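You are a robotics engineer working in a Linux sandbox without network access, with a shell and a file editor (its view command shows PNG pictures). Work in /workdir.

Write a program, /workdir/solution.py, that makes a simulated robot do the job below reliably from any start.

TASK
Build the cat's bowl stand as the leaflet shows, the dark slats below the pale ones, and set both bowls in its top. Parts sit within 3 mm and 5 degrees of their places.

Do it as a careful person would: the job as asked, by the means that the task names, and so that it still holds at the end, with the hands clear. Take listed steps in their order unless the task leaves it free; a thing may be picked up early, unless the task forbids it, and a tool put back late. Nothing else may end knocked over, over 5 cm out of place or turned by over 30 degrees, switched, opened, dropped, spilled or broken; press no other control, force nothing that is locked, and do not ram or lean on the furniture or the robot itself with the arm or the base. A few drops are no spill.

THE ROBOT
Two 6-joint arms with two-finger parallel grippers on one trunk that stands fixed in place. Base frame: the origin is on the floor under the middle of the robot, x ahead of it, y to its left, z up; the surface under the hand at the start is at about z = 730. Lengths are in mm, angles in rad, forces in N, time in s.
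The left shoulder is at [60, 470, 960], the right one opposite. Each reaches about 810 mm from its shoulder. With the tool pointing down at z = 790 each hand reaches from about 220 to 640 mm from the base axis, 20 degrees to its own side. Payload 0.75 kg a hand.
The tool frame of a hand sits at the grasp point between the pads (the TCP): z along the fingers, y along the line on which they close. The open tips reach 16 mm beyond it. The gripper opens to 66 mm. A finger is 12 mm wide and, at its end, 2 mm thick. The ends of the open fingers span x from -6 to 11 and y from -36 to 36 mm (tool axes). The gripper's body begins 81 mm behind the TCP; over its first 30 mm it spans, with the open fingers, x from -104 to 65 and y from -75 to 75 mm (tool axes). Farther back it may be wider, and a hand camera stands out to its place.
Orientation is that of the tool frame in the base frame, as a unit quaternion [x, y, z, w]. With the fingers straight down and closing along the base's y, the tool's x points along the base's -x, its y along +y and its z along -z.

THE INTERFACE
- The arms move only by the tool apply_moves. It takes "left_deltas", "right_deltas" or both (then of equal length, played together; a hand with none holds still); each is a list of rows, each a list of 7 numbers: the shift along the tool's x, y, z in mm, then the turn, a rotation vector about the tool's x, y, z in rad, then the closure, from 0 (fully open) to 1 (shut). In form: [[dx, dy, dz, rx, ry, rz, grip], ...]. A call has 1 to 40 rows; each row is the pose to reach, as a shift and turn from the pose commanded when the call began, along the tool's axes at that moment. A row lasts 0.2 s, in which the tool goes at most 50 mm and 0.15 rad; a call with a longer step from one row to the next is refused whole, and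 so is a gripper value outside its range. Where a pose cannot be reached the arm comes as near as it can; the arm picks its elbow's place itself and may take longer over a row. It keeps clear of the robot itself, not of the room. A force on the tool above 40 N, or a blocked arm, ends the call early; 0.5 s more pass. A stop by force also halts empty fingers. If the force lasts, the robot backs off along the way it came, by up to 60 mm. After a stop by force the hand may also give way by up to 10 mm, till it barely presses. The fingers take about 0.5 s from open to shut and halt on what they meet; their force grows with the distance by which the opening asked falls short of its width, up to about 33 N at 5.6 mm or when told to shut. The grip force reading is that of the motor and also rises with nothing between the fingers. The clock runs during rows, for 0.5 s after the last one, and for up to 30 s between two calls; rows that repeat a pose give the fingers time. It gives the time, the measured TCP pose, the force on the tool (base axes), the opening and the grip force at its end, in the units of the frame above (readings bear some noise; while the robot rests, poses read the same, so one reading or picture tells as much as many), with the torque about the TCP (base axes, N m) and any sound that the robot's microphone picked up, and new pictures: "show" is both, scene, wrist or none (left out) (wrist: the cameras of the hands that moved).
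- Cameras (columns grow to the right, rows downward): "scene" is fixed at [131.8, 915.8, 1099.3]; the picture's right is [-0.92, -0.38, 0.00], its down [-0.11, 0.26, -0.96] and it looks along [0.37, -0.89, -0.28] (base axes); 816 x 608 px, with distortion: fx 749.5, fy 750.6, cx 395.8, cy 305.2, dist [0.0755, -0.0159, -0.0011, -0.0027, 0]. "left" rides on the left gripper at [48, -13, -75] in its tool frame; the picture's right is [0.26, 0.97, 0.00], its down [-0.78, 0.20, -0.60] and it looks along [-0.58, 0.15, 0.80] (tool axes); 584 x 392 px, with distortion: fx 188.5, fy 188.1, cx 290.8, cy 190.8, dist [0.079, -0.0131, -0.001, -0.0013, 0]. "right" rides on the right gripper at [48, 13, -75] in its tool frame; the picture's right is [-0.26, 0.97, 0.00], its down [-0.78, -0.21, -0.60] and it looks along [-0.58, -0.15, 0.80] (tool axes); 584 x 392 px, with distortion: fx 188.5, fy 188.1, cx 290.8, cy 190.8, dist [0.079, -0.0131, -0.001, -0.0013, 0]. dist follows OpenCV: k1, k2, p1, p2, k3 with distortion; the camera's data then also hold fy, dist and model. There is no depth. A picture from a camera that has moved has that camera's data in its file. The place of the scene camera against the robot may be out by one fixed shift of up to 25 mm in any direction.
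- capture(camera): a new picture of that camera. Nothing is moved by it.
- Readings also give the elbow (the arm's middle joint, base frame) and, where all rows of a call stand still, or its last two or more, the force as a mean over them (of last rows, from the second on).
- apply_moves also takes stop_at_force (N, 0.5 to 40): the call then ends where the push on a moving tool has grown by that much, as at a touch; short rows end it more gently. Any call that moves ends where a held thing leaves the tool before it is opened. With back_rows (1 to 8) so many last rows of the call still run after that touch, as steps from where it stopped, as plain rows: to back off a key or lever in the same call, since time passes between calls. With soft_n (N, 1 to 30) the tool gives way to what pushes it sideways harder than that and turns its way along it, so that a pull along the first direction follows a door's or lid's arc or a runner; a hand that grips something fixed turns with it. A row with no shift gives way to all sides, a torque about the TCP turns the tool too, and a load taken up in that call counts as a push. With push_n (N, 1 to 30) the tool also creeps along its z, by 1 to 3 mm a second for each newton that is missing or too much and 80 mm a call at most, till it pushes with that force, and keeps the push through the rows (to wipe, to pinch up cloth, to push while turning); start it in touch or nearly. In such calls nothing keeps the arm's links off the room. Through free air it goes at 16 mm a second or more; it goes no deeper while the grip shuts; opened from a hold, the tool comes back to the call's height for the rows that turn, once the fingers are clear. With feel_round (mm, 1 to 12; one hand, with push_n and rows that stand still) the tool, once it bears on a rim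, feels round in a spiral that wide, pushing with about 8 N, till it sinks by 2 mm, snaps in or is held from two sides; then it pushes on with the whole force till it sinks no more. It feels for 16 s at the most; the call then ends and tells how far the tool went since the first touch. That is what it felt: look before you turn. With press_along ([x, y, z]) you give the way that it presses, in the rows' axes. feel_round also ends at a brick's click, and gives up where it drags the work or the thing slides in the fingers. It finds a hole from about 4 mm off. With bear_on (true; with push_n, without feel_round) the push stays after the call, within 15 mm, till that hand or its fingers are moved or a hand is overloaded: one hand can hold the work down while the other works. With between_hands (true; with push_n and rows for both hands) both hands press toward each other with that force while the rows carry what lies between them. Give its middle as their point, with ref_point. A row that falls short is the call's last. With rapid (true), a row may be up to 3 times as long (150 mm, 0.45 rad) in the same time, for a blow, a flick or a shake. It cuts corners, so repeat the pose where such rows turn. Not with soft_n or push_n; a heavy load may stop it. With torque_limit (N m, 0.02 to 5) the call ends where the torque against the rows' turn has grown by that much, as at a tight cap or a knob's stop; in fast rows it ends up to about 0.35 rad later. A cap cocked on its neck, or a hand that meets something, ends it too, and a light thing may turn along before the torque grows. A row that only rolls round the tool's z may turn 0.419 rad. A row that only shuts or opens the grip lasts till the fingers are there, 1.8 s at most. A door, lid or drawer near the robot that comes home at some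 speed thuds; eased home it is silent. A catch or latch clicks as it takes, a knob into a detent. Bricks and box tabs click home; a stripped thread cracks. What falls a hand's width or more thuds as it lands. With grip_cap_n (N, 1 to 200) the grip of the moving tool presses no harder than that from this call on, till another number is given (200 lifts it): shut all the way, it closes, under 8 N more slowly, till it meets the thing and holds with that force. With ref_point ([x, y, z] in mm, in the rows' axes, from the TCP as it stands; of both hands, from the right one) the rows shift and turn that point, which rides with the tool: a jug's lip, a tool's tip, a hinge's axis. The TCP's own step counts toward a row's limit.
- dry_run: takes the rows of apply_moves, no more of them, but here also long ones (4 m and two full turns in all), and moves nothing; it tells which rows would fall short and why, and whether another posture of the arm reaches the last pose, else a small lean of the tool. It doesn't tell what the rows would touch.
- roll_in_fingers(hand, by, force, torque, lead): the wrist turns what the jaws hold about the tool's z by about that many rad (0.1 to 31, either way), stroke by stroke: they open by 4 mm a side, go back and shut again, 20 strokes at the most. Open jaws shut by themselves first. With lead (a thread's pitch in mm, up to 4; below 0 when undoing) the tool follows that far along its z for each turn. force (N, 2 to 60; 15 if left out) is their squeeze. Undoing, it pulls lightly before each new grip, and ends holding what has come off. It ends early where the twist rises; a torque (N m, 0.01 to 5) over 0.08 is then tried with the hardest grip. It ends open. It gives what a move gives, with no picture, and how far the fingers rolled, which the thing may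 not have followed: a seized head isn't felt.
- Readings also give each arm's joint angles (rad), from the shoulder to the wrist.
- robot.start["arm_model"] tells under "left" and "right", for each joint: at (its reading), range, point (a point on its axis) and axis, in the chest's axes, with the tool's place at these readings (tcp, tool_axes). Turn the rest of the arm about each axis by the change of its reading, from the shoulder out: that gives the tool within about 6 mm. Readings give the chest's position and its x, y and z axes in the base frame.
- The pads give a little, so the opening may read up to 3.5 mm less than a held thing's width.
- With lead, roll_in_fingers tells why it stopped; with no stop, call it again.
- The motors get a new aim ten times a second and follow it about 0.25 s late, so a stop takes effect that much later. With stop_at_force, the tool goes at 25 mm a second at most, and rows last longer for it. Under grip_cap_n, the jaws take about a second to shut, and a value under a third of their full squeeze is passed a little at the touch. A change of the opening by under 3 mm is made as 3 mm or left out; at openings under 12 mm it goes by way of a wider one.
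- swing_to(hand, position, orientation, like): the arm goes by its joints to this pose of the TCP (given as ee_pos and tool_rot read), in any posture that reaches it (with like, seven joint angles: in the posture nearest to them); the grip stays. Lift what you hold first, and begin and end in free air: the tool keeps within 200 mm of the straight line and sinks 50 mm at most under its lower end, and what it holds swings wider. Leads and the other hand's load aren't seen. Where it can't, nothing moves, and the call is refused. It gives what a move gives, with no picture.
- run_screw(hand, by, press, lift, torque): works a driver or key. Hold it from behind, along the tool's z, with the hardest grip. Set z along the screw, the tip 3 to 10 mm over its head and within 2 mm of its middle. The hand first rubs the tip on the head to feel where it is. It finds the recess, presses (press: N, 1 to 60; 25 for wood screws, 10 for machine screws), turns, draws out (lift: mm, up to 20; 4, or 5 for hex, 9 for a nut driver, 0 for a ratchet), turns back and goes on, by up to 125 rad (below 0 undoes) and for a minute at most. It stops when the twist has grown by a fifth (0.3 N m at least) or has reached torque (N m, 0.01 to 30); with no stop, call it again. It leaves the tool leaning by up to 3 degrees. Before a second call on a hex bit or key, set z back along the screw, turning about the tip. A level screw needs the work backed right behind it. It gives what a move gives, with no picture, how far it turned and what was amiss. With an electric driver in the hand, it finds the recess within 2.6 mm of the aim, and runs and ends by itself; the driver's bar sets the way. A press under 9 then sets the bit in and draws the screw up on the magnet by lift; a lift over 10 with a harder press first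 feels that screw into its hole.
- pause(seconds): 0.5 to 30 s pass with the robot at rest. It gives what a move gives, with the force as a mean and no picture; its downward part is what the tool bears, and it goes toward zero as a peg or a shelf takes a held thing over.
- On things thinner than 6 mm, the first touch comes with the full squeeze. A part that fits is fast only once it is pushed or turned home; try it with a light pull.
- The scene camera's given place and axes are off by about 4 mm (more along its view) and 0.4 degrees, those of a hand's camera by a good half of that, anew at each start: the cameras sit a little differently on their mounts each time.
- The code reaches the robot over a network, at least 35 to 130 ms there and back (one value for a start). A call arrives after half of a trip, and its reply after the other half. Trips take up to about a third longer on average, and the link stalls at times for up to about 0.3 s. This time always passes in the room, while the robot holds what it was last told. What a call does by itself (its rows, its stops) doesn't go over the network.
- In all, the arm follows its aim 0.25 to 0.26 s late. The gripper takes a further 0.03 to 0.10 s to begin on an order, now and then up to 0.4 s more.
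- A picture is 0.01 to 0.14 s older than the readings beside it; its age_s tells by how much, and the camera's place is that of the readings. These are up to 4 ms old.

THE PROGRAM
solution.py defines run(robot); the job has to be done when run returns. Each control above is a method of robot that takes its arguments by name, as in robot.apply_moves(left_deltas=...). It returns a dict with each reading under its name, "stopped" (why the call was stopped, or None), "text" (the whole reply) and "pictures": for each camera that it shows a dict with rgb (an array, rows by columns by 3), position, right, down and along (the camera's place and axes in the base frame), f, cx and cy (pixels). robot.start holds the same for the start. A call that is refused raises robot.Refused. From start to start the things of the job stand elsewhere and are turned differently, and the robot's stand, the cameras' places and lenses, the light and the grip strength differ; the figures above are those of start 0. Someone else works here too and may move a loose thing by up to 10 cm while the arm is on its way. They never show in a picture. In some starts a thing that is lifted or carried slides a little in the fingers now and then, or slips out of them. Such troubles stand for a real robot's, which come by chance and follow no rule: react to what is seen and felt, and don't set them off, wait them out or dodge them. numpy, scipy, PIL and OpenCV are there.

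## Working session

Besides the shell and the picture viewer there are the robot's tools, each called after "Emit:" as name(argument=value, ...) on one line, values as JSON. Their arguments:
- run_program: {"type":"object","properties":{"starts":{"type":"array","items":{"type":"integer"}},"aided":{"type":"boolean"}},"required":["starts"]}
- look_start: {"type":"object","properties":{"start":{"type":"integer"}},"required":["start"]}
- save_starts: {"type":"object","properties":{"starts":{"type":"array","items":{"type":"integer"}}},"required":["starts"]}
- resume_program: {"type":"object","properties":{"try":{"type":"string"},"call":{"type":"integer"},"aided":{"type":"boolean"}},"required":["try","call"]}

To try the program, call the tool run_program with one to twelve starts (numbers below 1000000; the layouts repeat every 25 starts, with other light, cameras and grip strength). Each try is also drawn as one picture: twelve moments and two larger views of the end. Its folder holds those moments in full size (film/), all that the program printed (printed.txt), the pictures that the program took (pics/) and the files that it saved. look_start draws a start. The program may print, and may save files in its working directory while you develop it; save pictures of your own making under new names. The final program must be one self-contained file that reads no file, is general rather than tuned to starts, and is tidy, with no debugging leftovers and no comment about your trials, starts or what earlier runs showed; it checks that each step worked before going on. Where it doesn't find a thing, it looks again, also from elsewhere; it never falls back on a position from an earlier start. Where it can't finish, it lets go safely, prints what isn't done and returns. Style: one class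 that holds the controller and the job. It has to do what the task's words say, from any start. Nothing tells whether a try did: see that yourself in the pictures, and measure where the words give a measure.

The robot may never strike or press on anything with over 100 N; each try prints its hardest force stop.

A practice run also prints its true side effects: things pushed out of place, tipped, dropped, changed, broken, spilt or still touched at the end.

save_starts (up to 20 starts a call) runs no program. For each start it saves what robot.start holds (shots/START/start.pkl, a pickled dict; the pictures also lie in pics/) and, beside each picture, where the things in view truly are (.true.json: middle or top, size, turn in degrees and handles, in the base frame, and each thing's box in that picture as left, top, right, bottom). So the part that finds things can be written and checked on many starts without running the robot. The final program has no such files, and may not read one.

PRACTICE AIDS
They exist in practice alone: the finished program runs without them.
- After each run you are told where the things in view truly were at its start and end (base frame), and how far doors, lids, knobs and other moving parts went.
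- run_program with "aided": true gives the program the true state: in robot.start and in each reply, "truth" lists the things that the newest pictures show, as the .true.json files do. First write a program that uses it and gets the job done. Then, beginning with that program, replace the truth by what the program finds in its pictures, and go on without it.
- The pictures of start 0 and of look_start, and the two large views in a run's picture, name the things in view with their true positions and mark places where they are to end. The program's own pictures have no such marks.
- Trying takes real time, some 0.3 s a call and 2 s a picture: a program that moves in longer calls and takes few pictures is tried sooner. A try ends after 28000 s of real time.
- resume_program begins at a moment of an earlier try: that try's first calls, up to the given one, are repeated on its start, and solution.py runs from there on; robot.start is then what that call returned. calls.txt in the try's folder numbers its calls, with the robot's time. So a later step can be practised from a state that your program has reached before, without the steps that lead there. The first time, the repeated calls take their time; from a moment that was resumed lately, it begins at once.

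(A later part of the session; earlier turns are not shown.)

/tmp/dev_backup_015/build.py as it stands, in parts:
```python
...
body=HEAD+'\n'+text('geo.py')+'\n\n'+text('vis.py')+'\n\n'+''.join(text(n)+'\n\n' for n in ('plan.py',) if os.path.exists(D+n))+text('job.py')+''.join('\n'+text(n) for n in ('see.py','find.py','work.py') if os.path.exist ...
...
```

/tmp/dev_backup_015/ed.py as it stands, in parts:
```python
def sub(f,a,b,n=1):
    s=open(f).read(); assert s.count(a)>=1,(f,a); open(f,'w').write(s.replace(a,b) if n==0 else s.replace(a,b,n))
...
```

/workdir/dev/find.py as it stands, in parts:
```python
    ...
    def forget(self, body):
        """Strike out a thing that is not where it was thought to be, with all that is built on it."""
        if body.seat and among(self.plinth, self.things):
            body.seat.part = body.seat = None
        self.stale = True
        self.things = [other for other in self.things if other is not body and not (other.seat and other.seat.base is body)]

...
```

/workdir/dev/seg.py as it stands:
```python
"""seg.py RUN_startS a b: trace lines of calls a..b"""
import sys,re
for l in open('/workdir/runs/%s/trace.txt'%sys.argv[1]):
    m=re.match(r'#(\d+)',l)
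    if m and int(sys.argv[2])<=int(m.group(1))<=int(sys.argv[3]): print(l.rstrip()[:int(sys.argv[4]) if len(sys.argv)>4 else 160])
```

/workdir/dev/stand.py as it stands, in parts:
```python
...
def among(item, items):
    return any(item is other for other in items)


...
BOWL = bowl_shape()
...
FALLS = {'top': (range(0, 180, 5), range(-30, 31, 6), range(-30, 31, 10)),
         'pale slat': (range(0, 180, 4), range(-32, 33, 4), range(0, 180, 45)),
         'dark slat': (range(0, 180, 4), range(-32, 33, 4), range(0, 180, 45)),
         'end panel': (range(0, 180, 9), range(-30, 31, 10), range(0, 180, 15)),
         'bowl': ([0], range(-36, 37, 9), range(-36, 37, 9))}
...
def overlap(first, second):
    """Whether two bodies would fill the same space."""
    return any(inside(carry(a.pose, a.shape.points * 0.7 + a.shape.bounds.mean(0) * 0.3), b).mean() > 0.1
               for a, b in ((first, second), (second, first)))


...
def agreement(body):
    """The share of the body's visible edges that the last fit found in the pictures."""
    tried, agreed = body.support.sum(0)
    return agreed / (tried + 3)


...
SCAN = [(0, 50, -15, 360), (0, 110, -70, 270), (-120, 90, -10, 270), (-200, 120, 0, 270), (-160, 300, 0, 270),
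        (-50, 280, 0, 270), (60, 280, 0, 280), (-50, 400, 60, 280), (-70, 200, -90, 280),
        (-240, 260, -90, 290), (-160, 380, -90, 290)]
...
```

```bash
cd /workdir/dev; cat see.py find.py
```

```text
    # ------------------------------------------------------------ seeing

    def picture(self, name):
        picture = self.robot.capture(camera=name)['pictures'][name]
        arm = self.arms.get(name)
        if arm is None:
            view = make_view(picture, self.scene_pose)
        else:
            view = make_view(picture, self.true_tool(arm), self.true_mount(arm))
            view.q = arm.q
            mask_fingers(view, arm.opening)
            arm.lens = arm.lens or view
        view.arm, view.rgb = arm, view.rgb * self.balance[name]
        view.robot = [link for other in self.arms.values() if other is not arm for link in self.links(other)]
        return view

    def viewpoints(self, arm, target, distance, headings, leans):
        """Tool poses from which the hand's camera sees the target clear of the fingers."""
        tools = tool_at((0, 0, 0), np.reshape(headings, (-1, 1)), np.reshape(leans, (1, -1))).reshape(-1, 4, 4)
        spot = arm.mount[:3, 3] + distance * unit([-0.2, 0.05 * arm.side, 1])
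        return shifted(tools, target - tools[:, :3, :3] @ spot)

    def find_plinth(self, view):
        """The places where a fixed view may show the plinth, best first."""
        found = []
        for heights in PLINTH_HEIGHT + np.array([[-15], [0], [15]]):
            for place in sweep([view], PLINTH, heights, ((280, 780), (-300, 420)), attitudes(range(-90, 90, 3)), 2, 4, 3):
                body = thing(PLINTH, place)
                known = belief([body], spread(8, (0.3, 0.3, 2)))
                seek([view], body, known.doubt)
                fit([view], [body], [known])
                face = np.vstack([circle(radius, at, 12) for at in BOWL_HOLES for radius in (20, 40, 62)])
                grey = sample(view.rgb, pixels(view, carry(body.pose, np.insert(face, 2, 10, 1)))).mean(1)
                found.append((agreement(body) - np.mean(grey < 0.7 * np.percentile(grey, 80)), body.pose))
        return [pose([*place[:2, 3], PLINTH_HEIGHT - 10]) @ spin(EZ, turn_of(place)[2])
                for _, place in sorted(found, key=lambda item: -item[0])]

    def set_ground(self, floor):
        """The bare relief: the board, the robot's own trunk, and the leaflets that lean behind the plinth."""
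        x, y = np.ogrid[:RELIEF_SIZE[0], :RELIEF_SIZE[1]]
        behind, aside = (row[0] * (x + RELIEF_CORNER[0]) + row[1] * (y + RELIEF_CORNER[1]) + row[3]
                         for row in inverse(self.site)[:2])
        behind -= np.where(np.abs(aside) < 215, 106, 180)
        self.ground = np.where(x + RELIEF_CORNER[0] < 120, 1300, np.maximum(BOARD + 1.4 * behind, floor)).astype(np.float32)

    def scan(self, arm):
        """Pictures of this arm's side of the board, one by one; each round takes them from other places."""
        self.park(self.other(arm))
        twist, shift = 35 * np.sin(2.1 * self.rounds), 45 * np.sin(self.rounds * np.array([1.3, 2.7]))
        for x, y, heading, distance in SCAN:
            target = carry(self.site, np.array([[x + shift[0], arm.side * (y + shift[1]), 0]]))[0]
            tools = self.viewpoints(arm, target, distance, rad(arm.side * (heading + twist)), rad(np.arange(10, 50, 5)))
            tools = tools[self.reachable(arm, tools)]
            tools = tools[headroom(self.heights(arm, 12), tools, self.bulk(arm)) > 15]
            if len(tools):
                with suppress(Trouble):
                    self.travel(arm, tools[0])
                    yield self.picture(arm.name)
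        self.park(arm)

    @staticmethod
    def gauge_camera(arm, views):
        """Find the camera's place on the hand from the fingertips, which alone are dark in all its views."""
        view, tips = Record(**vars(views[0])), thing(fingertip_shape(arm.opening), pose())
        view.rgb, view.free = np.max([other.rgb for other in views], 0), np.ones_like(view.free)
        view.pose, view.robot = pose(), []
        fit([view], [tips], [belief([tips], spread(2.5, 0.01))], reaches=(8, 5, 3, 2))
        if agreement(tips) > 0.5:
            arm.mount = inverse(tips.pose) @ view.mount

    def locate(self, view):
        """Find from the plinth where a hand's view was taken, and learn from it; returns whether that worked."""
        known = self.expect([view])
        aim(view, [self.plinth], known.doubt)
        fit([view], [self.plinth], [known], reaches=(4, 2))
        tried, agreed = self.plinth.support[0]
        if agreed > 0.45 * tried + 12:
            self.learn(known)
            return True
        view.pose = known.poses[0]
        return False

    def even_colours(self, name, views):
        """Take a camera's colour cast out, by the plinth's pale wood."""
        gain = PALE_WOOD / np.maximum(face_colour(views, self.plinth), 100)
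        self.balance[name] = (gain / gain[1]).astype(np.float32)
        for view in views:
            view.rgb = view.rgb * self.balance[name]

    def calibrate(self, site):
        """Scan round the plinth that may be at this site, learning the arms' errors; returns the views if it is."""
        self.site = self.plinth.pose = site
        self.things, views = [self.plinth], []
        self.set_ground(BOARD + 110)
        for arm in self.arms.values():
            arm.errors, arm.doubt = np.zeros(len(ARM_ERRORS)), np.diag(ARM_ERRORS ** 2)
            own = list(self.scan(arm))
            self.gauge_camera(arm, own)
            if sum(self.locate(view) for view in own) < 3:
                return None
            self.even_colours(arm.name, own)
            views += own
        return views

    def pictures(self, arms, scene=True):
        return [self.picture(name) for name in [arm.name for arm in arms] + ['scene'] * scene]

    def adjust(self, views, doubts, ties=()):
        """Fit the views, and some bodies that are given with their doubts, to all else that is known.

        Returns what came out for the hands.
        """
        subjects = [body for body, _ in doubts]
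        held = [arm.held for arm in self.arms.values()]
        rest = [body for body in self.things if not among(body, subjects + held)]
        hands = [[view for view in views if view.arm is arm] for arm in self.arms.values()]
        hands = [self.expect(own) for own in hands if own]
        beliefs = [belief([view], spread(0.4, 0.03)) for view in views if not view.arm]
        beliefs += [belief([body], doubt) for body, doubt in doubts]
        if among(self.plinth, rest):
            frame = [self.plinth] + [body for body in rest if body.seat]
            for body in frame[1:]:
                body.pose = where(body.seat)
            slope = np.vstack([leverage(body.pose[:3, 3] - self.plinth.pose[:3, 3]) for body in frame])
            play = block_diag(spread(0.01, 0.001), *[spread(0.3, 0.4)] * (len(frame) - 1))
            beliefs.append(belief(frame, slope @ spread((0.3, 0.3, 0.1), (0.03, 0.03, 0.08)) @ slope.T + play))
        others = [belief([body], doubt_of(body, 0.3 if body is self.rack else 1.5))
                  for body in rest if body is not self.plinth and not body.seat]
        fit(views, subjects + rest, hands + beliefs + others, ties=ties, reaches=(5, 3, 2))
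        for known in others:
            known.items[0].pose = known.poses[0]
        return hands

    def conclude(self, hands, part):
        """Learn from a fit about a part, and forget the other things that it showed to be gone."""
        gone = [body for body in self.things
                if body is not part and body.support[:, 0].sum() > 80 and agreement(body) < 0.3]
        for body in gone:
            self.forget(body)
        if among(self.plinth, gone):
            raise Trouble('the plinth has been moved')
        for known in hands:
            self.learn(known)

    def second_guess(self, views, part, doubt, elsewhere=()):
        """Search more widely for a part, and move it if it fits clearly better there; returns whether it did."""
        others = [body for body in self.things if body is not part]
        best, place = merit(part) + 3 + 0.04 * part.support[:, 0].sum(), None
        for k, start in enumerate([part.pose, *elsewhere]):
            guess = thing(part.shape, start)
            seek(views, guess, doubt, others)
            fit(views, [guess], [belief([guess], doubt)], others, reaches=(3, 2))
            step = gap(guess.pose, start)
            score = merit(guess) - 0.5 * step @ np.linalg.solve(doubt, step) - 3 * (k > 0)
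            if score > best and agreement(guess) > 0.5:
                best, place = score, guess.pose
        if place is not None:
            part.pose = place
        return place is not None

    def look(self, views, part, distance):
        """Measure where a resting part is, which may have moved by some distance; returns whether it is seen."""
        hands = self.adjust(views, [(part, doubt_of(part, 1.2))])
        lengthwise = spread((0, 0.2 * part.shape.bounds[1, 1], 0), 0, part.pose)
        if self.second_guess(views, part, doubt_of(part, distance) + lengthwise):
            hands = self.adjust(views, [(part, doubt_of(part, 1.2))])
        self.conclude(hands, part)
        return agreement(part) > 0.55

    def watch(self, views):
        """Measure where the part in the first view's hand is, in the fingers and against all else."""
        arm, part = views[0].arm, views[0].arm.held
        if arm.opening < 3:
            raise Trouble(f'the {part.shape.name} has slipped out')
        flat = not among(part.shape, (TOP, BOWL))
        play = spread((1, 0.5, 1), (0.8, 1.2, 0.6)) if flat else spread(1, 2)
        slide = spread((4, 0.5, 4), (0.8, 5, 0.8)) if flat else spread((3, 2, 3), (8, 5, 4))
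        for last in (False, True):
            in_hand = squared(arm.in_hand) if flat else arm.in_hand
            lever = leverage(in_hand[:3, 3] - PINCH)
            part.pose = self.true_tool(arm) @ in_hand
            hands = self.adjust(views, [(part, spread(50, 50))], [(views[0], part, in_hand, lever @ play @ lever.T)])
            tool = views[0].pose
            lever = np.kron(np.eye(2), tool[:3, :3]) @ lever
            slid = not last and self.second_guess(views, part, lever @ slide @ lever.T, slips(tool, in_hand))
            arm.in_hand = inverse(tool) @ part.pose
            if not slid:
                break
        self.conclude(hands, part)
        if agreement(part) < 0.3 or part.shape is TOP and abs(arm.in_hand[:3, 2] @ arm.grasp[2, :3]) < np.cos(rad(10)):
            raise Trouble(f'the {part.shape.name} is not held well')

    def examine(self, part):
        """Look at a resting part with each hand in turn; returns the views."""
        views = []
        for arm in self.arms.values():
            self.park(self.other(arm))
            end = carry(part.pose, np.outer([-0.6, 0.6], part.shape.bounds[1] * EY))
            for distance in (170, 260):
                if self.point_camera(arm, part, end[np.argmax(arm.side * end[:, 1])], distance):
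                    views.append(self.picture(arm.name))
        return views + [self.picture('scene')]

    def point_camera(self, arm, body, target, distance):
        """Go where the hand's camera sees much of the body round the target; returns whether there is such a place."""
        tools = self.viewpoints(arm, target, distance, rad(np.arange(0, 360, 20)), rad([0, 15, 30, 45]))
        tools = tools[self.reachable(arm, tools)]
        tools = tools[headroom(self.heights(arm, 30), tools, self.bulk(arm)) > 20]
        view, scores = Record(**vars(arm.lens)), []
        view.robot = self.links(self.other(arm))
        for view.pose in tools:
            points = carry(body.pose, edge_points(view, body, self.things).points)
            scores.append(np.sum(np.exp(-np.linalg.norm(points - target, axis=1) / 80)))
        if scores:
            self.travel(arm, tools[np.argmax(scores)])
        return bool(scores)
    # ------------------------------------------------------------ finding the parts

    def area(self):
        """Where on the bench parts may lie."""
        x, y = self.site[:2, 3]
        return (x - 310, x + 140), (y - 540, y + 530)

    def settle(self, views, body, doubt):
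        """Move a roughly placed body onto its edges in the views; returns how well it agrees with them."""
        views, known = best_views(views, body, 7, self.things), belief([body], doubt)
        if not views:
            return 0.0
        seek(views[:5], body, doubt, self.things, (3, 2.5, 2, 1.5, 1.2))
        fit(views, [body], [known], self.things, reaches=(3, 2))
        return agreement(body)

    def turn_grooves(self, views, leg, lead=0.0):
        """Turn a leg by quarters if its grooves fit the views better so, by the lead; returns whether it did."""
        views, others = best_views(views, leg, 7, self.things), [body for body in self.things if body is not leg]
        options = [thing(LEG, leg.pose @ spin(EZ, quarter * np.pi / 2)) for quarter in range(4)]
        for option in options:
            fit(views, [option], [belief([option], spread(1.5, 3))], others, reaches=(2, 2))
        best = max(options, key=lambda option: merit(option) + lead * (option is options[0]))
        if best is not options[0]:
            leg.pose = best.pose
        return best is not options[0]

    def leg_candidates(self, views, count):
        for place in orange_rods(views, self.area(), BOARD, count, self.things):
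            options = []
            for roll in rad([0, 30, 60]):
                leg = thing(LEG, place @ spin(EZ, roll))
                options.append((self.settle(views, leg, spread((2.5, 2.5, 4), (5, 5, 12), leg.pose)), leg))
            leg = max(options, key=lambda item: item[0])[1]
            self.turn_grooves(views, leg)
            yield self.settle(views, leg, spread(1.5, 3)), leg

    def slab_candidates(self, views, shape, count, fallen):
        if fallen:
            places = sweep((unexplained(view, self.things) for view in views), shape, BOARD + np.arange(-4, 125, 6),
                           self.area(), attitudes(*FALLS[shape.name]), 60, 4.0, 2.5)
        else:
            headings = [0] if shape is BOWL else np.arange(0, 180, 290 / shape.bounds[1, 1])
            places = sweep(views, shape, np.array([BOARD + RESTS[shape.name][0]]), self.area(), attitudes(headings), 60)
        tried = []
        for body in (thing(shape, place) for place in places):
            if len(tried) < count and not any(overlap(body, other) for other in self.things + tried):
                if fallen:
                    self.settle(views, body, doubt_of(body, 7) + spread(0, (0, 12, 0), body.pose))
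                score = self.settle(views, body, resting_doubt(body))
                red, green, _ = face_colour(views, body, self.things)
                dark = green < 135 and red > 1.1 * green
                tried.append(body)
                yield score * (among(shape, (PLINTH, TOP, BOWL)) or dark == (shape is DARK_SLAT)), body

    def search(self, views, shape, count, fallen):
        """Add up to count bodies of this shape that the views show to the known things; returns whether any is."""
        if shape is LEG:
            options = self.leg_candidates(views, count + 1)
        else:
            options = self.slab_candidates(views, shape, count + 3 + 4 * fallen, fallen and shape.name in FALLS)
        found = 0
        for score, body in sorted(options, key=lambda item: -item[0]):
            if found < count and score > (0.7 if shape is BOWL else 0.57) and not any(overlap(body, other) for other in self.things):
                found += 1
                base = next((base for base in (self.plinth, self.rack) if base.shape is shape), None)
                if base:
                    half_turn = spin(EZ, np.pi * (body.pose[0, 0] < 0))
                    base.pose, body = body.pose @ half_turn, base
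                self.things.append(body)
                for seat in self.seats:
                    if seat.base is body and seat.part:
                        seat.part.pose = where(seat)
                        self.things.append(seat.part)
        return found > 0

    def missing(self):
        """The shapes of which some are not accounted for, with their number."""
        counts = [(shape, count - sum(body.shape is shape for body in self.things)) for shape, count in KIT]
        return [(shape, count) for shape, count in counts if count]

    def forget(self, body):
        """Strike out a thing that is not where it was thought to be, with all that is built on it."""
        if body.seat and among(self.plinth, self.things):
            body.seat.part = body.seat = None
        self.stale = True
        self.things = [other for other in self.things if other is not body and not (other.seat and other.seat.base is body)]

    def refit(self, views):
        """Fit all things and the views to each other, and forget what the views do not bear out."""
        held = [arm.held for arm in self.arms.values()]
        for arm in self.arms.values():
            arm.doubt = np.diag(ARM_ERRORS ** 2) / 9
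        loose = [body for body in self.things if not body.seat and not among(body, [self.plinth, *held])]
        for known in self.adjust(views, [(body, resting_doubt(body)) for body in loose]):
            self.learn(known)
        for body in [body for body in self.things if not among(body, held)]:
            if agreement(body) < (0.55 if among(body, loose) else 0.4 * (body.support[:, 0].sum() > 80)):
                self.forget(body)

    def search_all(self, views):
        """Search the views for all that is missing; the large things first, as they hide others."""
        for size, fallen in ((132, False), (0, False), (0, False), (0, True)):
            missing = [(shape, count) for shape, count in self.missing() if shape.bounds[1, 1] > size]
            if any([self.search(views, shape, count, fallen) for shape, count in missing]):
                self.refit(views)
        self.set_ground(BOARD)
        self.stale = False

    def take_stock(self):
        """Look over the whole board anew."""
        self.rounds += 1
        self.set_ground(BOARD + 130)
        views = [view for arm in self.arms.values() for view in self.scan(arm)]
        self.refit(views)
        self.search_all(views)
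        self.tick_off()

    def survey(self):
        """Find the plinth, learn the errors of arms and cameras, and find the parts."""
        for arm in self.arms.values():
            self.swing(arm, self.motor_angles(arm, self.home(arm))[0])
        for guess in range(4):
            views = self.calibrate(self.find_plinth(self.picture('scene'))[guess])
            if views:
                break
            self.park_both()
        else:
            raise Trouble('the plinth is not to be seen')
        self.search_all(views)
        scene = self.picture('scene')
        known = belief([scene], spread(12, 0.4))
        aim(scene, self.things, known.doubt)
        fit([scene], self.things, [known])
        self.scene_pose = scene.pose
        self.even_colours('scene', [scene])
```

```bash
cd /workdir/dev; cat plan.py tracer.py build.py rig.py
```

```text
# ---------------------------------------------------------------- grasps and seats

PINCH = np.array([3.5, 0, 10])  # where the pads press, in the tool's frame
VIEW_EDGE = 52.0  # how far along the tool's x a hand camera sees what the hand holds


def pinches(points, headings, leans, roll=0):
    """Tool poses for all these pinch points (x runs along the heading), headings and leans, in degrees."""
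    tools = pose(points)[:, None] @ spin(EX, rad(roll)) @ tool_at((0, 0, 0), 0.0, rad(leans)) @ pose(-PINCH)
    return (spin(EZ, rad(headings))[:, None, None] @ tools).reshape(-1, 4, 4)


def handle(shape, grasps, width, twins, reach=np.inf, sight=6.0):
    """Tell a shape its grasps, the fingers' gap, and the turns that leave it alike.

    A grasp costs more as it lies off the shape's middle, by 1 at the reach, and as more of the shape lies
    behind the hand camera's view, by the worth of its sight.
    """
    pinch = carry(grasps, PINCH[None])[:, 0]
    unseen = np.mean(carry(inverse(grasps), shape.points)[..., 0] > VIEW_EDGE, 1)
    shape.grasps, shape.width, shape.twins, shape.edge_grasps = grasps, width, np.array(twins), None
    shape.grasp_cost = np.sum((pinch / reach) ** 2, 1) + sight * (unseen - unseen.min()) + \
        0.3 * (np.sum(pinch * grasps[:, :3, 2], 1) > 0)


HALF_TURNS = [np.eye(4), *spin(np.eye(3), np.pi)]
SLAT_GRASPS = pinches([(x, 0, z) for x in range(-110, 111, 10) for z in (1, 8)], [90, 270], range(-60, 61, 5))
handle(LEG, pinches([(x, 0, z) for x in (-9.5, -5, 0, 5, 9.5) for z in (-27, -18, -7, 7, 18, 27)], [0, 90, 180, 270],
                    np.arange(-180, 180, 7.5)), 28.0, [np.eye(4), spin(unit([1, 1, 0]), np.pi)], (7, 7, 26))
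handle(DARK_SLAT, SLAT_GRASPS, 8.0, HALF_TURNS, (90, 90, 9))
handle(PALE_SLAT, SLAT_GRASPS, 8.0, HALF_TURNS, (90, 90, 9))
handle(PANEL, pinches([(x, 0, z) for x in range(-20, 21, 10) for z in (10, 20)], [90, 270], range(-60, 61, 5)),
       8.0, HALF_TURNS, (25, 25, 22))
handle(TOP, pinches([(-0.7, 0, -2)], [0, 180], range(-45, 46, 3)), 29.0, HALF_TURNS, sight=0)
# The outer finger slants from the bowl's flange to its wall; in any other grasp the bowl would swing.
handle(BOWL, np.concatenate([pinches([(0, 47.2 * side, -8.0)], range(0, 360, 15), range(-30, 26, 5), -32 * side)
                             for side in (-1, 1)]), 9.0, spin(EZ, rad(np.arange(0, 360, 15))))

# A slab that has fallen flat can only be taken by its edges; the panel near an end, to leave room for the other hand.
for slab, places in ((DARK_SLAT, range(-100, 101, 20)), (PALE_SLAT, range(-100, 101, 20)), (PANEL, (-32, 32))):
    slab.edge_grasps = spin(EY, np.pi / 2) @ pinches([(x, 0, 1.5) for x in places], [90, 270], range(-32, 33, 4))


def squared(in_hand):
    """The nearest pose of a flat-faced part that lies flat between the pads."""
    across = in_hand[:3, :3] @ np.round(in_hand[1, :3])
    flat = pose(PINCH, turn(np.cross(across, EY))) @ pose(-PINCH) @ in_hand
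    return shifted(flat, -flat[1, 3] * EY)


def slips(tool, in_hand):
    """Where a held part would be after sliding down or tipping between the pads."""
    down = -unit(tool[2, :3] * (1, 0, 1))
    return [tool @ pose(PINCH + slide * down) @ spin(EY, rad(tip)) @ pose(-PINCH) @ in_hand
            for slide, tip in ((12, 0), (24, 0), (34, 0), (4, 18), (4, -18))]


def spot(name, shape, base, at, yaw=0, entry=0.0, drop=0.0, attitude=np.eye(4)):
    """A place for a part on a base. The part meets its holes entry mm above it, and may be let go drop mm early."""
    return Record(name=name, shape=shape, base=base, local=pose(at) @ spin(EZ, rad(yaw)) @ attitude, entry=entry,
                  drop=drop, part=None)


def seats_on(plinth):
    """The leaflet's steps in their order; in each, the far seats come first."""
    rows, ends = (('far', 1), ('near', -1)), (('right', -1), ('left', 1))
    return [[spot(f'{row} {end} leg', LEG, plinth, (60 * x, 140 * y, 42), 180 * (y > 0) + 90 * (x != y), 15)
             for row, x in rows for end, y in ends],
            [spot(f'{row} dark slat', DARK_SLAT, plinth, (60 * x, 0, 26), 0, 64, 48) for row, x in rows],
            [spot(f'{row} pale slat', PALE_SLAT, plinth, (60 * x, 0, 58), 0, 32, 20) for row, x in rows],
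            [spot(f'{end} end panel', PANEL, plinth, (0, 140 * y, 41.5), 90, 64, 30) for end, y in ends],
            [spot('top', TOP, plinth, (0, 0, 82), 0, 15)],
            [spot(f'{end} bowl', BOWL, plinth, (0, 66 * y, 91), 0, 40, 30) for end, y in ends]]


def stops_on(rack, shape):
    """Where a part can stand on the rack, to be taken again by another grasp or by the other hand."""
    if shape is LEG:
        return [spot('rack', LEG, rack, (*at, 40), yaw, 15) for at in RACK_HOLES for yaw in (0, 90, 180, 270)] + \
            [spot('rack', LEG, rack, (0, y, 22), attitude=spin(EX, np.pi / 2) @ spin(EZ, roll))
             for y in (-72, 0, 72) for roll in rad([0, 90, 180, 270])]
    height = 8 - shape.bounds[0, 2]
    return [spot('rack', shape, rack, (0, y, height)) for y in (-72, -36, 0, 36, 72) if shape is not TOP]


def where(place):
    return place.base.pose @ place.local


def misfit(part, place):
    """How far each of the part's corners is from where the place wants it."""
    corners = box_points(part.shape.bounds)
    return carry(part.pose, corners) - carry(where(place), corners)


def align(part, target):
    """Of the part's poses that look alike, take the one nearest to the target."""
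    twins = part.pose @ part.shape.twins
    part.pose = twins[np.argmin(np.linalg.norm(gap(twins, target)[:, 3:], axis=1))]
import time, traceback, os
np.set_printoptions(precision=2,suppress=True,linewidth=200)
LOGF=[None]
def say(*a):
    s=' '.join(str(x) for x in a)
    if LOGF[0] is None: print(s)
    else: LOGF[0].write(s+'\n'); LOGF[0].flush()
def g6(g): return '[%.1f %.1f %.1f|%.1f %.1f %.1f]'%(*g[:3],*np.degrees(g[3:]))
def tl(T): return 'h%d/l%d'%(np.degrees(np.arctan2(-T[0,1],T[1,1])),np.degrees(np.arctan2(-T[2,0],-T[2,2])))
def overlay(view,bodies,scale=2):
    im=np.clip(view.rgb,0,255).astype(np.uint8)[...,::-1].copy()
    im[view.free<0.5]=im[view.free<0.5]//4*3+np.array([40,0,0],np.uint8)
    im=cv2.resize(im,None,fx=scale,fy=scale,interpolation=cv2.INTER_CUBIC)
    for b in bodies:
        f=edge_points(view,b,bodies,spacing=4)
        if not len(f.at): continue
        f=find_steps(view,b,f,2); ok=((np.abs(f.offset)<0.7)*f.strength).max(1)>0
        for p,n,o in zip(f.at,f.across,ok):
            t=n[::-1]*(1,-1)*1.1; a=((p-t+.5)*scale-.5)*16; c=((p+t+.5)*scale-.5)*16
            cv2.line(im,tuple(int(x) for x in a),tuple(int(x) for x in c),(0,200,0) if o else (255,0,255),1,cv2.LINE_AA,4)
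    return im
class Dev(StandBuilder):
    goal=None; out='.'; save=True
    def p(s,*a): say('#%d'%s.robot.n,*a)
    def note(s,t): s.p('TROUBLE',t)
    def travel(s,arm,goal):
        r=super().travel(arm,goal); g=gap(s.true_tool(arm),goal)
        if np.abs(g[:3]).max()>8: s.p('travel',arm.name,goal[:3,3].round(),'MISS',g6(g))
        return r
    def lower(s,arm,goal,way=EZ,free=True):
        super().lower(arm,goal,way,free); g=gap(s.true_tool(arm),goal)
        h=misfit(arm.held,s.goal)[:,2] if arm.held and s.goal else None
        s.p('  down' if not free else '  low',g6(g),'F%.0f'%s.robot.last[arm.name+'_wrist_force'][2],'' if h is None else 'h %.1f..%.1f'%(h.min(),h.max()))
    def set_grip(s,arm,o):
        super().set_grip(arm,o)
        if o==0: s.p('  shut %.1f'%arm.opening)
    def report(s,tag,views,part,g,pl):
        t='  %s %s %.2f n=%s %s'%(tag,''.join(v.arm.name[0] if v.arm else 's' for v in views),agreement(part),part.support[:,0].round().astype(int),g6(g))
        if s.goal is not None: t+=' goal '+g6(gap(part.pose,where(s.goal)))
        a=views[0].arm; bias=np.linalg.norm((s.seen_tool(a)-s.true_tool(a))[:3,3]) if a else 0
        if bias>1: t+=' bias %.1f'%bias
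        if np.abs(gap(s.plinth.pose,pl)[:3]).max()>.7: t+=' PLINTH '+g6(gap(s.plinth.pose,pl))
        for b in s.things:
            if b is not part and hasattr(b,'support') and b.support[:,0].sum()>50 and agreement(b)<.4: t+=' ?%s%s %.2f/%d'%(b.shape.name,b.pose[:2,3].round().astype(int),agreement(b),b.support[:,0].sum())
        s.p(t+s.err(views,part)); s.dump(views)
    def dump(s,views):
        if not s.save: return
        os.makedirs(s.out+'/ov',exist_ok=True)
        for v in views: cv2.imwrite(s.out+'/ov/%03d%s.jpg'%(v.n,v.arm.name[0] if v.arm else 's'),overlay(v,s.things),[cv2.IMWRITE_JPEG_QUALITY,85])
    def picture(s,name):
        v=super().picture(name); v.n=s.robot.n; v.arms={n:(a.q,a.opening) for n,a in s.arms.items()}; v.truth=s.robot.last.get('truth') or []
        for t in v.truth:
            if 'plinth' in t['name']: s.tp=t
        return v
    tp=None
    def err(s,views,part):
        key={'leg':'leg','dark slat':'dark','pale slat':'pale','end panel':'panel','top':'top','bowl':'bowl'}.get(part.shape.name)
        T=[t for v in views for t in v.truth if key and key in t['name']]
        if not T or not s.tp: return ''
        c=carry(part.pose,np.array([[0,0,-18*(part.shape is BOWL)]]))[0]-s.plinth.pose[:3,3]
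        R=spin(EZ,rad((s.tp['yaw']+180)%180-90)-turn_of(s.plinth.pose)[2])[:3,:3]
        d=min((R@c+np.array(s.tp['centre'])+[0,0,1.5]-t['centre'] for t in T),key=np.linalg.norm)
        return ' ERR%s'%d.round(1) if np.abs(d).max()>2.4 else ''
    def second_guess(s,views,part,doubt,elsewhere=()):
        m,T=merit(part),part.pose; r=super().second_guess(views,part,doubt,elsewhere)
        if r: s.p('  GUESS merit was %.1f'%m,g6(gap(part.pose,T)))
        return r
    def turn_grooves(s,views,leg,lead=0.0):
        r=super().turn_grooves(views,leg,lead)
        if r and lead: s.p('  GROOVES turned')
        return r
    snapf=None
    def snap(s,kind,views,part,arg=None):
        if s.snapf is None: s.snapf=open(s.out+'/snaps.pkl','wb')
        ix=lambda b: next((k for k,o in enumerate(s.things) if o is b),None)
        pickle.dump(dict(kind=kind,n=s.robot.n,arg=arg,part=ix(part),views=[(v.n,v.arm.name if v.arm else 'scene',v.arms) for v in views],
            things=[(b.shape.name,b.pose,b.seat.name if b.seat else None) for b in s.things],site=s.site,scene_pose=s.scene_pose,balance=dict(s.balance),
            goal=s.goal and (s.goal.name,s.goal.base.shape.name,s.goal.local,s.goal.entry),
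            arms={n:dict({k:copy.copy(v) for k,v in vars(a).items() if k not in('held','lens')},held=ix(a.held)) for n,a in s.arms.items()}),s.snapf); s.snapf.flush()
    def look(s,views,part,distance):
        s.snap('look',views,part,distance)
        T,pl=part.pose,s.plinth.pose; r=super().look(views,part,distance); s.report('look',views,part,gap(part.pose,T),pl); return r
    def watch(s,views):
        s.snap('watch',views,views[0].arm.held); a=views[0].arm; T,pl=a.in_hand.copy(),s.plinth.pose; r=super().watch(views); s.report('watch',views,a.held,gap(a.in_hand,T),pl); return r
    def forget(s,b):
        s.p('FORGET',b.shape.name,b.pose[:3,3].round(),'%.2f'%agreement(b) if hasattr(b,'support') else ''); super().forget(b)
    def search_all(s,views):
        s.snap('search',views,s.plinth)
        old=list(s.things); super().search_all(views)
        s.p('FOUND',' '.join('%s%s:%.2f'%(b.shape.name,b.pose[:3,3].round().astype(int).tolist(),agreement(b)) for b in s.things if not among(b,old)) if s.rounds else len(s.things),'MISSING',[(a.name,n) for a,n in s.missing()])
        if s.rounds or s.missing(): s.dump(views)
    def pick(s,move):
        part=move.part; s.goal=None; s.p('PICK',part.shape.name,part.pose[:3,3].round(),move.arm.name,carry(move.grasp,PINCH[None])[0].round(),tl(part.pose@move.twin@move.grasp),'cost %.1f open %d'%(move.cost,move.room.opening),'for',move.goal.name if hasattr(move,'goal') else 'passing')
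        return super().pick(move)
    def pass_on(s,move):
        s.p('PASS',move.part.shape.name,'to',move.arm.name,carry(move.grasp,PINCH[None])[0].round(),tl(move.grasp),'cost %.1f'%move.cost); return super().pass_on(move)
    def sweep_across(s,arm,goal):
        a=arm.aim; super().sweep_across(arm,goal); s.p('  sweep',g6(gap(arm.aim,a)),g6(gap(s.true_tool(arm),arm.aim)),'F%.0f'%s.robot.last[arm.name+'_wrist_force'][2])
    def set_down(s,arm):
        s.p('SETDOWN',arm.held.shape.name); return super().set_down(arm)
    def put(s,move):
        s.goal=move.goal; s.p('PUT',move.goal.name,where(move.goal)[:3,3].round(),tl(where(move.goal)@inverse(move.arm.in_hand@move.twin)))
        try: return super().put(move)
        finally: s.goal=None
def dev_run(robot,main):
    LOGF[0]=open('trace.txt','w'); t=time.time()
    b=Dev(Logged(robot))
    try: getattr(b,main)()
    except Exception: say(traceback.format_exc()); print(traceback.format_exc()[-300:])
    say('real %.0f s'%(time.time()-t),'cpu %.0f'%time.process_time(),'undone',[x.name for x in b.seats if not x.part])
"""python build.py [final | dev [MAIN]]: joins the pieces into dev/stand.py and writes solution.py"""
import sys,os,re
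D='/workdir/dev/'
def text(n):
    s=open(D+n).read()
    return re.sub(r'^(from \S+ import .*|import \S+( as \S+)?)\n','',s,flags=re.M).strip('\n')+'\n'
HEAD=open(D+'head.txt').read()
body=HEAD+'\n'+text('geo.py')+'\n\n'+text('vis.py')+'\n\n'+''.join(text(n)+'\n\n' for n in ('plan.py',) if os.path.exists(D+n))+text('job.py')+''.join('\n'+text(n) for n in ('see.py','find.py','work.py') if os.path.exists(D+n))
open(D+'stand.py','w').write(body)
mode=sys.argv[1] if len(sys.argv)>1 else ''
if mode=='final':
    open('/workdir/solution.py','w').write(body+'\n\ndef run(robot):\n    StandBuilder(robot).build()\n')
elif mode=='dev':
    open('/workdir/solution.py','w').write(body+'\n\n'+open(D+'rig.py').read()+'\n'+open(D+'tracer.py').read()+(open(D+sys.argv[3]).read() if len(sys.argv)>3 else '')+'\ndef run(robot):\n    dev_run(robot,%r)\n'%(sys.argv[2] if len(sys.argv)>2 else 'build'))
"""Development wrapper: logs calls and replies (pictures as PNG bytes), and replays them."""
import pickle, copy, cv2, numpy as np
def pack(r):
    r=dict(r)
    if r.get('pictures'):
        r['pictures']={k:{**p,'rgb':cv2.imencode('.png',np.asarray(p['rgb']),[cv2.IMWRITE_PNG_COMPRESSION,1])[1].tobytes()} for k,p in r['pictures'].items()}
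    return r
def unpack(r):
    r=dict(r)
    if r.get('pictures'):
        r['pictures']={k:{**p,'rgb':cv2.imdecode(np.frombuffer(p['rgb'],np.uint8),1)} for k,p in r['pictures'].items()}
    return r
class Logged:
    def __init__(s,robot):
        s._r=robot; s.start=robot.start; s.Refused=robot.Refused; s._f=open('calls.pkl','wb'); s.n=0; s.last=robot.start
        pickle.dump(('start',{},pack(robot.start)),s._f)
    def __getattr__(s,name):
        def call(**k):
            try: r=getattr(s._r,name)(**k)
            except s.Refused as e:
                pickle.dump((name,k,str(e)),s._f); s._f.flush(); raise
            s.n+=1; s.last=r
            pickle.dump((name,k,pack(r)),s._f); s._f.flush(); return r
        return call
def read_log(d):
    L=[]
    with open(d+'/calls.pkl','rb') as f:
        while True:
            try: L.append(pickle.load(f))
            except EOFError: return L
class End(BaseException): pass
class Replay:
    class Refused(Exception): pass
    def __init__(s,d,stop=None):
        s.L=read_log(d); s.start=unpack(s.L[0][2]); s.n=0; s.stop=stop; s.last=s.start
    def __getattr__(s,name):
        def call(**k):
            if s.n+1>=len(s.L) or s.n==s.stop: raise End()
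            s.n+=1; nm,kk,r=s.L[s.n]
            if nm!=name or (name=='capture' and kk!=k): raise End(f'diverged at {s.n}: {nm} vs {name}')
            if isinstance(r,str): raise s.Refused(r)
            s.last=r
            return unpack(r)
        return call
```

```bash
cd /workdir/dev
python - <<'EOF'
from ed import *
sub('find.py',"if found < count and score > (0.7 if shape is BOWL else 0.57) and not any(overlap(body, other) for other in self.things):","if found < count and score > 0.57 and not any(overlap(body, other) for other in self.things):")
sub('find.py',"""            if agreement(body) < (0.55 if among(body, loose) else 0.4 * (body.support[:, 0].sum() > 80)):
                self.forget(body)""","""            needed = 0.7 if body.shape is BOWL else 0.55
            if agreement(body) < (needed if among(body, loose) else 0.4 * (body.support[:, 0].sum() > 80)):
                self.forget(body)""")
EOF
python build.py; cat t40.py; time python t40.py 015_start42 015_start38 2>&1 | tail -12
```

```text
"""t40.py RUN_startS...: replay the first survey, list candidate scores"""
from t9 import *
exec(open('tracer.py').read())
import stand
stand.SCAN[:]=stand.SCAN[:9] if sys.argv[1]<'016' else stand.SCAN
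for run in sys.argv[1:]:
    R=Replay('/workdir/runs/'+run); R.L=R.L[:70]; out=[]; t=time.time()
    class M(StandBuilder):
        def leg_candidates(s,*a):
            o=list(super().leg_candidates(*a)); out.append('leg:'+','.join('%d'%(100*x) for x in sorted([x for x,_ in o])[::-1])); return o
        def slab_candidates(s,v,shape,c,f):
            o=list(super().slab_candidates(v,shape,c,f)); out.append(shape.name[:4]+'F'*f+':'+','.join('%d'%(100*x) for x in sorted([x for x,_ in o])[::-1][:c-2])); return o
        def forget(s,b): out.append('forget %s %.2f'%(b.shape.name,agreement(b))); super().forget(b)
    b=M(R)
    try: b.survey()
    except End as e: print('end',e)
    print(run[-7:],'%.0fs'%(time.time()-t),' '.join(out),[(a.name,n) for a,n in b.missing()],'min %.2f'%min(agreement(x) for x in b.things),flush=True)
end 
start42 21s rack:74,34 top:90,11 leg:79,77,77,75,12 dark:81,62,0 pale:78,73,35 end :81,78,44 bowl:82,75,49 [] min 0.73
start38 26s rack:88,28 top:94,18 leg:83,80,32,26,18 dark:86,69,0 pale:81,71,27 end :83,79,40 bowl:90,85,30 leg:22,20,19 leg:22,20,19 [('leg', 2)] min 0.51
real	0m48.531s
user	0m44.623s
sys	0m0.737s
```

```bash
cd /workdir/dev; grep -n "FOUND\|TROUBLE\|FORGET" ../runs/015_start38/trace.txt | cut -c1-250; cat t38.py; grep -n "def orange_rods" -A62 vis.py
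```

```text
1:#41 FOUND 13 MISSING [('leg', 2)]
2:#78 FOUND leg[363, 165, 790]:0.82 leg[360, -92, 790]:0.71 MISSING []
247:#525 TROUBLE the right hand was stopped: stopped in row 6 (right hand): the held thing left the tool; the commanded pose is now the measured one
249:#526 FORGET bowl [ 603. -332.  896.] 0.93
250:#567 FOUND bowl[601, -364, 784]:0.95 MISSING []
from t9 import *
exec(open('tracer.py').read())
for run in sys.argv[1:]:
    R=Replay('/workdir/runs/'+run); R.L=R.L[:60]
    truth={tuple(t['centre']):t for _,_,r in R.L if not isinstance(r,str) for t in r.get('truth') or [] if 'leg' in t['name']}
    print(run,[(list(map(int,c)),t['tilt']) for c,t in truth.items()])
    class M(StandBuilder):
        def leg_candidates(s,views,count):
            s.v=views
            for sc,l in super().leg_candidates(views,count): print('  ',round(sc,2),l.pose[:3,3].round(),l.pose[2,2].round(2),l.support[:,0].round()); yield sc,l
        def forget(s,b): print('  forget',b.shape.name,b.pose[:3,3].round(),round(agreement(b),2)); super().forget(b)
    b=M(R)
    try: b.survey()
    except End as e: print('end',e)
    sheet([cv2.resize(draw(v,b.things,1),None,fx=.75,fy=.75,interpolation=cv2.INTER_AREA) for v in b.v[:4]+b.v[9:13]],4)
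579:def orange_rods(views, area, floor, count, blockers=(), cell=5.0):
580-    """Poses, with z along the rod, where the views agree on something orange of a leg's size."""
581-    low = np.array([area[0][0], area[1][0], floor + 1])
582-    size = (np.array([area[0][1], area[1][1], floor + 125]) - low) // cell
583-    grid = (np.stack(np.indices(size.astype(int)), -1) * cell + low).astype(np.float32)
584-    votes, seen = np.zeros((2,) + grid.shape[:3], np.float32)
585-    sights = []
586-    for view in views:
587-        at = np.array([pixels(view, layer) for layer in grid], np.float32)
588-        free = sample(view.free, at) > 0.99
589-        sights.append((view, free, sample(orange(view), at) * free))
590-        votes += sights[-1][2]
591-    maybe = votes > 1.2
592-    for view, free, vote in sights:
593-        hidden = blocked((view.pose @ view.mount)[:3, 3], grid[maybe], list(blockers) + view.robot)
594-        seen[maybe] += np.where(hidden, vote[maybe], free[maybe])
595-    filled = np.clip((votes / (seen + 0.3) - 0.45) / 0.35, 0, 1) * maybe
596-    tilts = [(0, 0)] + [(tilt, heading) for tilt in (50, 64, 77, 90) for heading in range(0, 360 - 180 * (tilt == 90), 15)]
597-    turns = np.array([spin(EZ, rad(heading)) @ spin(EY, rad(tilt)) for tilt, heading in tilts])
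598-    core = np.array([(*at, z) for z in np.linspace(-28, 28, 5) for at in circle(9, count=6)] + [(0, 0, -40), (0, 0, 40)] * 3)
599-    shell = np.array([(*at, z) for z in (-25, 0, 25) for at in circle(26, count=6)] + [(0, 0, -58), (0, 0, 58)] * 2)
600-    core, shell = carry(turns, core), carry(turns, shell)
601-
602-    def share(centre, points):
603-        cells = np.round((centre + points - low) / cell).astype(int)
604-        inside = ((cells >= 0) & (cells < size)).all(-1)
605-        return (filled[tuple(np.moveaxis(cells * inside[..., None], -1, 0))] * inside).mean(-1)
606-
607-    def take_out(place):
608-        local = carry(inverse(place), grid)
609-        filled[(np.hypot(local[..., 0], local[..., 1]) < 24) & (np.abs(local[..., 2]) < 52)] = 0
610-
611-    for body in blockers:
612-        if body.shape is LEG:
613-            take_out(body.pose)
614-    rods = []
615-    for _ in range(count):
616-        dense = uniform_filter(filled, 3)
617-        centres = grid[dense > max(0.75 * dense.max(), 0.25)]
618-        centres = centres[::len(centres) // 1200 + 1]
619-        if len(centres):
620-            score = np.array([share(centre, core) - 0.5 * share(centre, shell) for centre in centres])
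621-            i, k = np.unravel_index(np.argmax(score), score.shape)
622-            rods.append(shifted(turns[k], centres[i]))
623-            take_out(rods[-1])
624-    return rods
625-
626-
627-def agreement(body):
628-    """The share of the body's visible edges that the last fit found in the pictures."""
629-    tried, agreed = body.support.sum(0)
630-    return agreed / (tried + 3)
631-
632-
633-def merit(body):
634-    """How much the pictures spoke for the body's pose in the last fit."""
635-    tried, agreed = body.support.sum(0)
636-    return agreed - 0.5 * tried
637-
638-
639-# ---------------------------------------------------------------- the gripper
640-# Sections of a finger: z, then its span in x and (outward from the pad) in y.
641-
```

```bash
cd /workdir/dev; python build.py dev build; rm -rf ../runs/013_start*/ov ../runs/012_start*/ov; df -h /workdir | tail -1; free -m | head -2
```

```text
/dev/vda        252G  7.9G   74G  10% /
               total        used        free      shared  buff/cache   available
Mem:            3984         372        3411          13         435        3612
```

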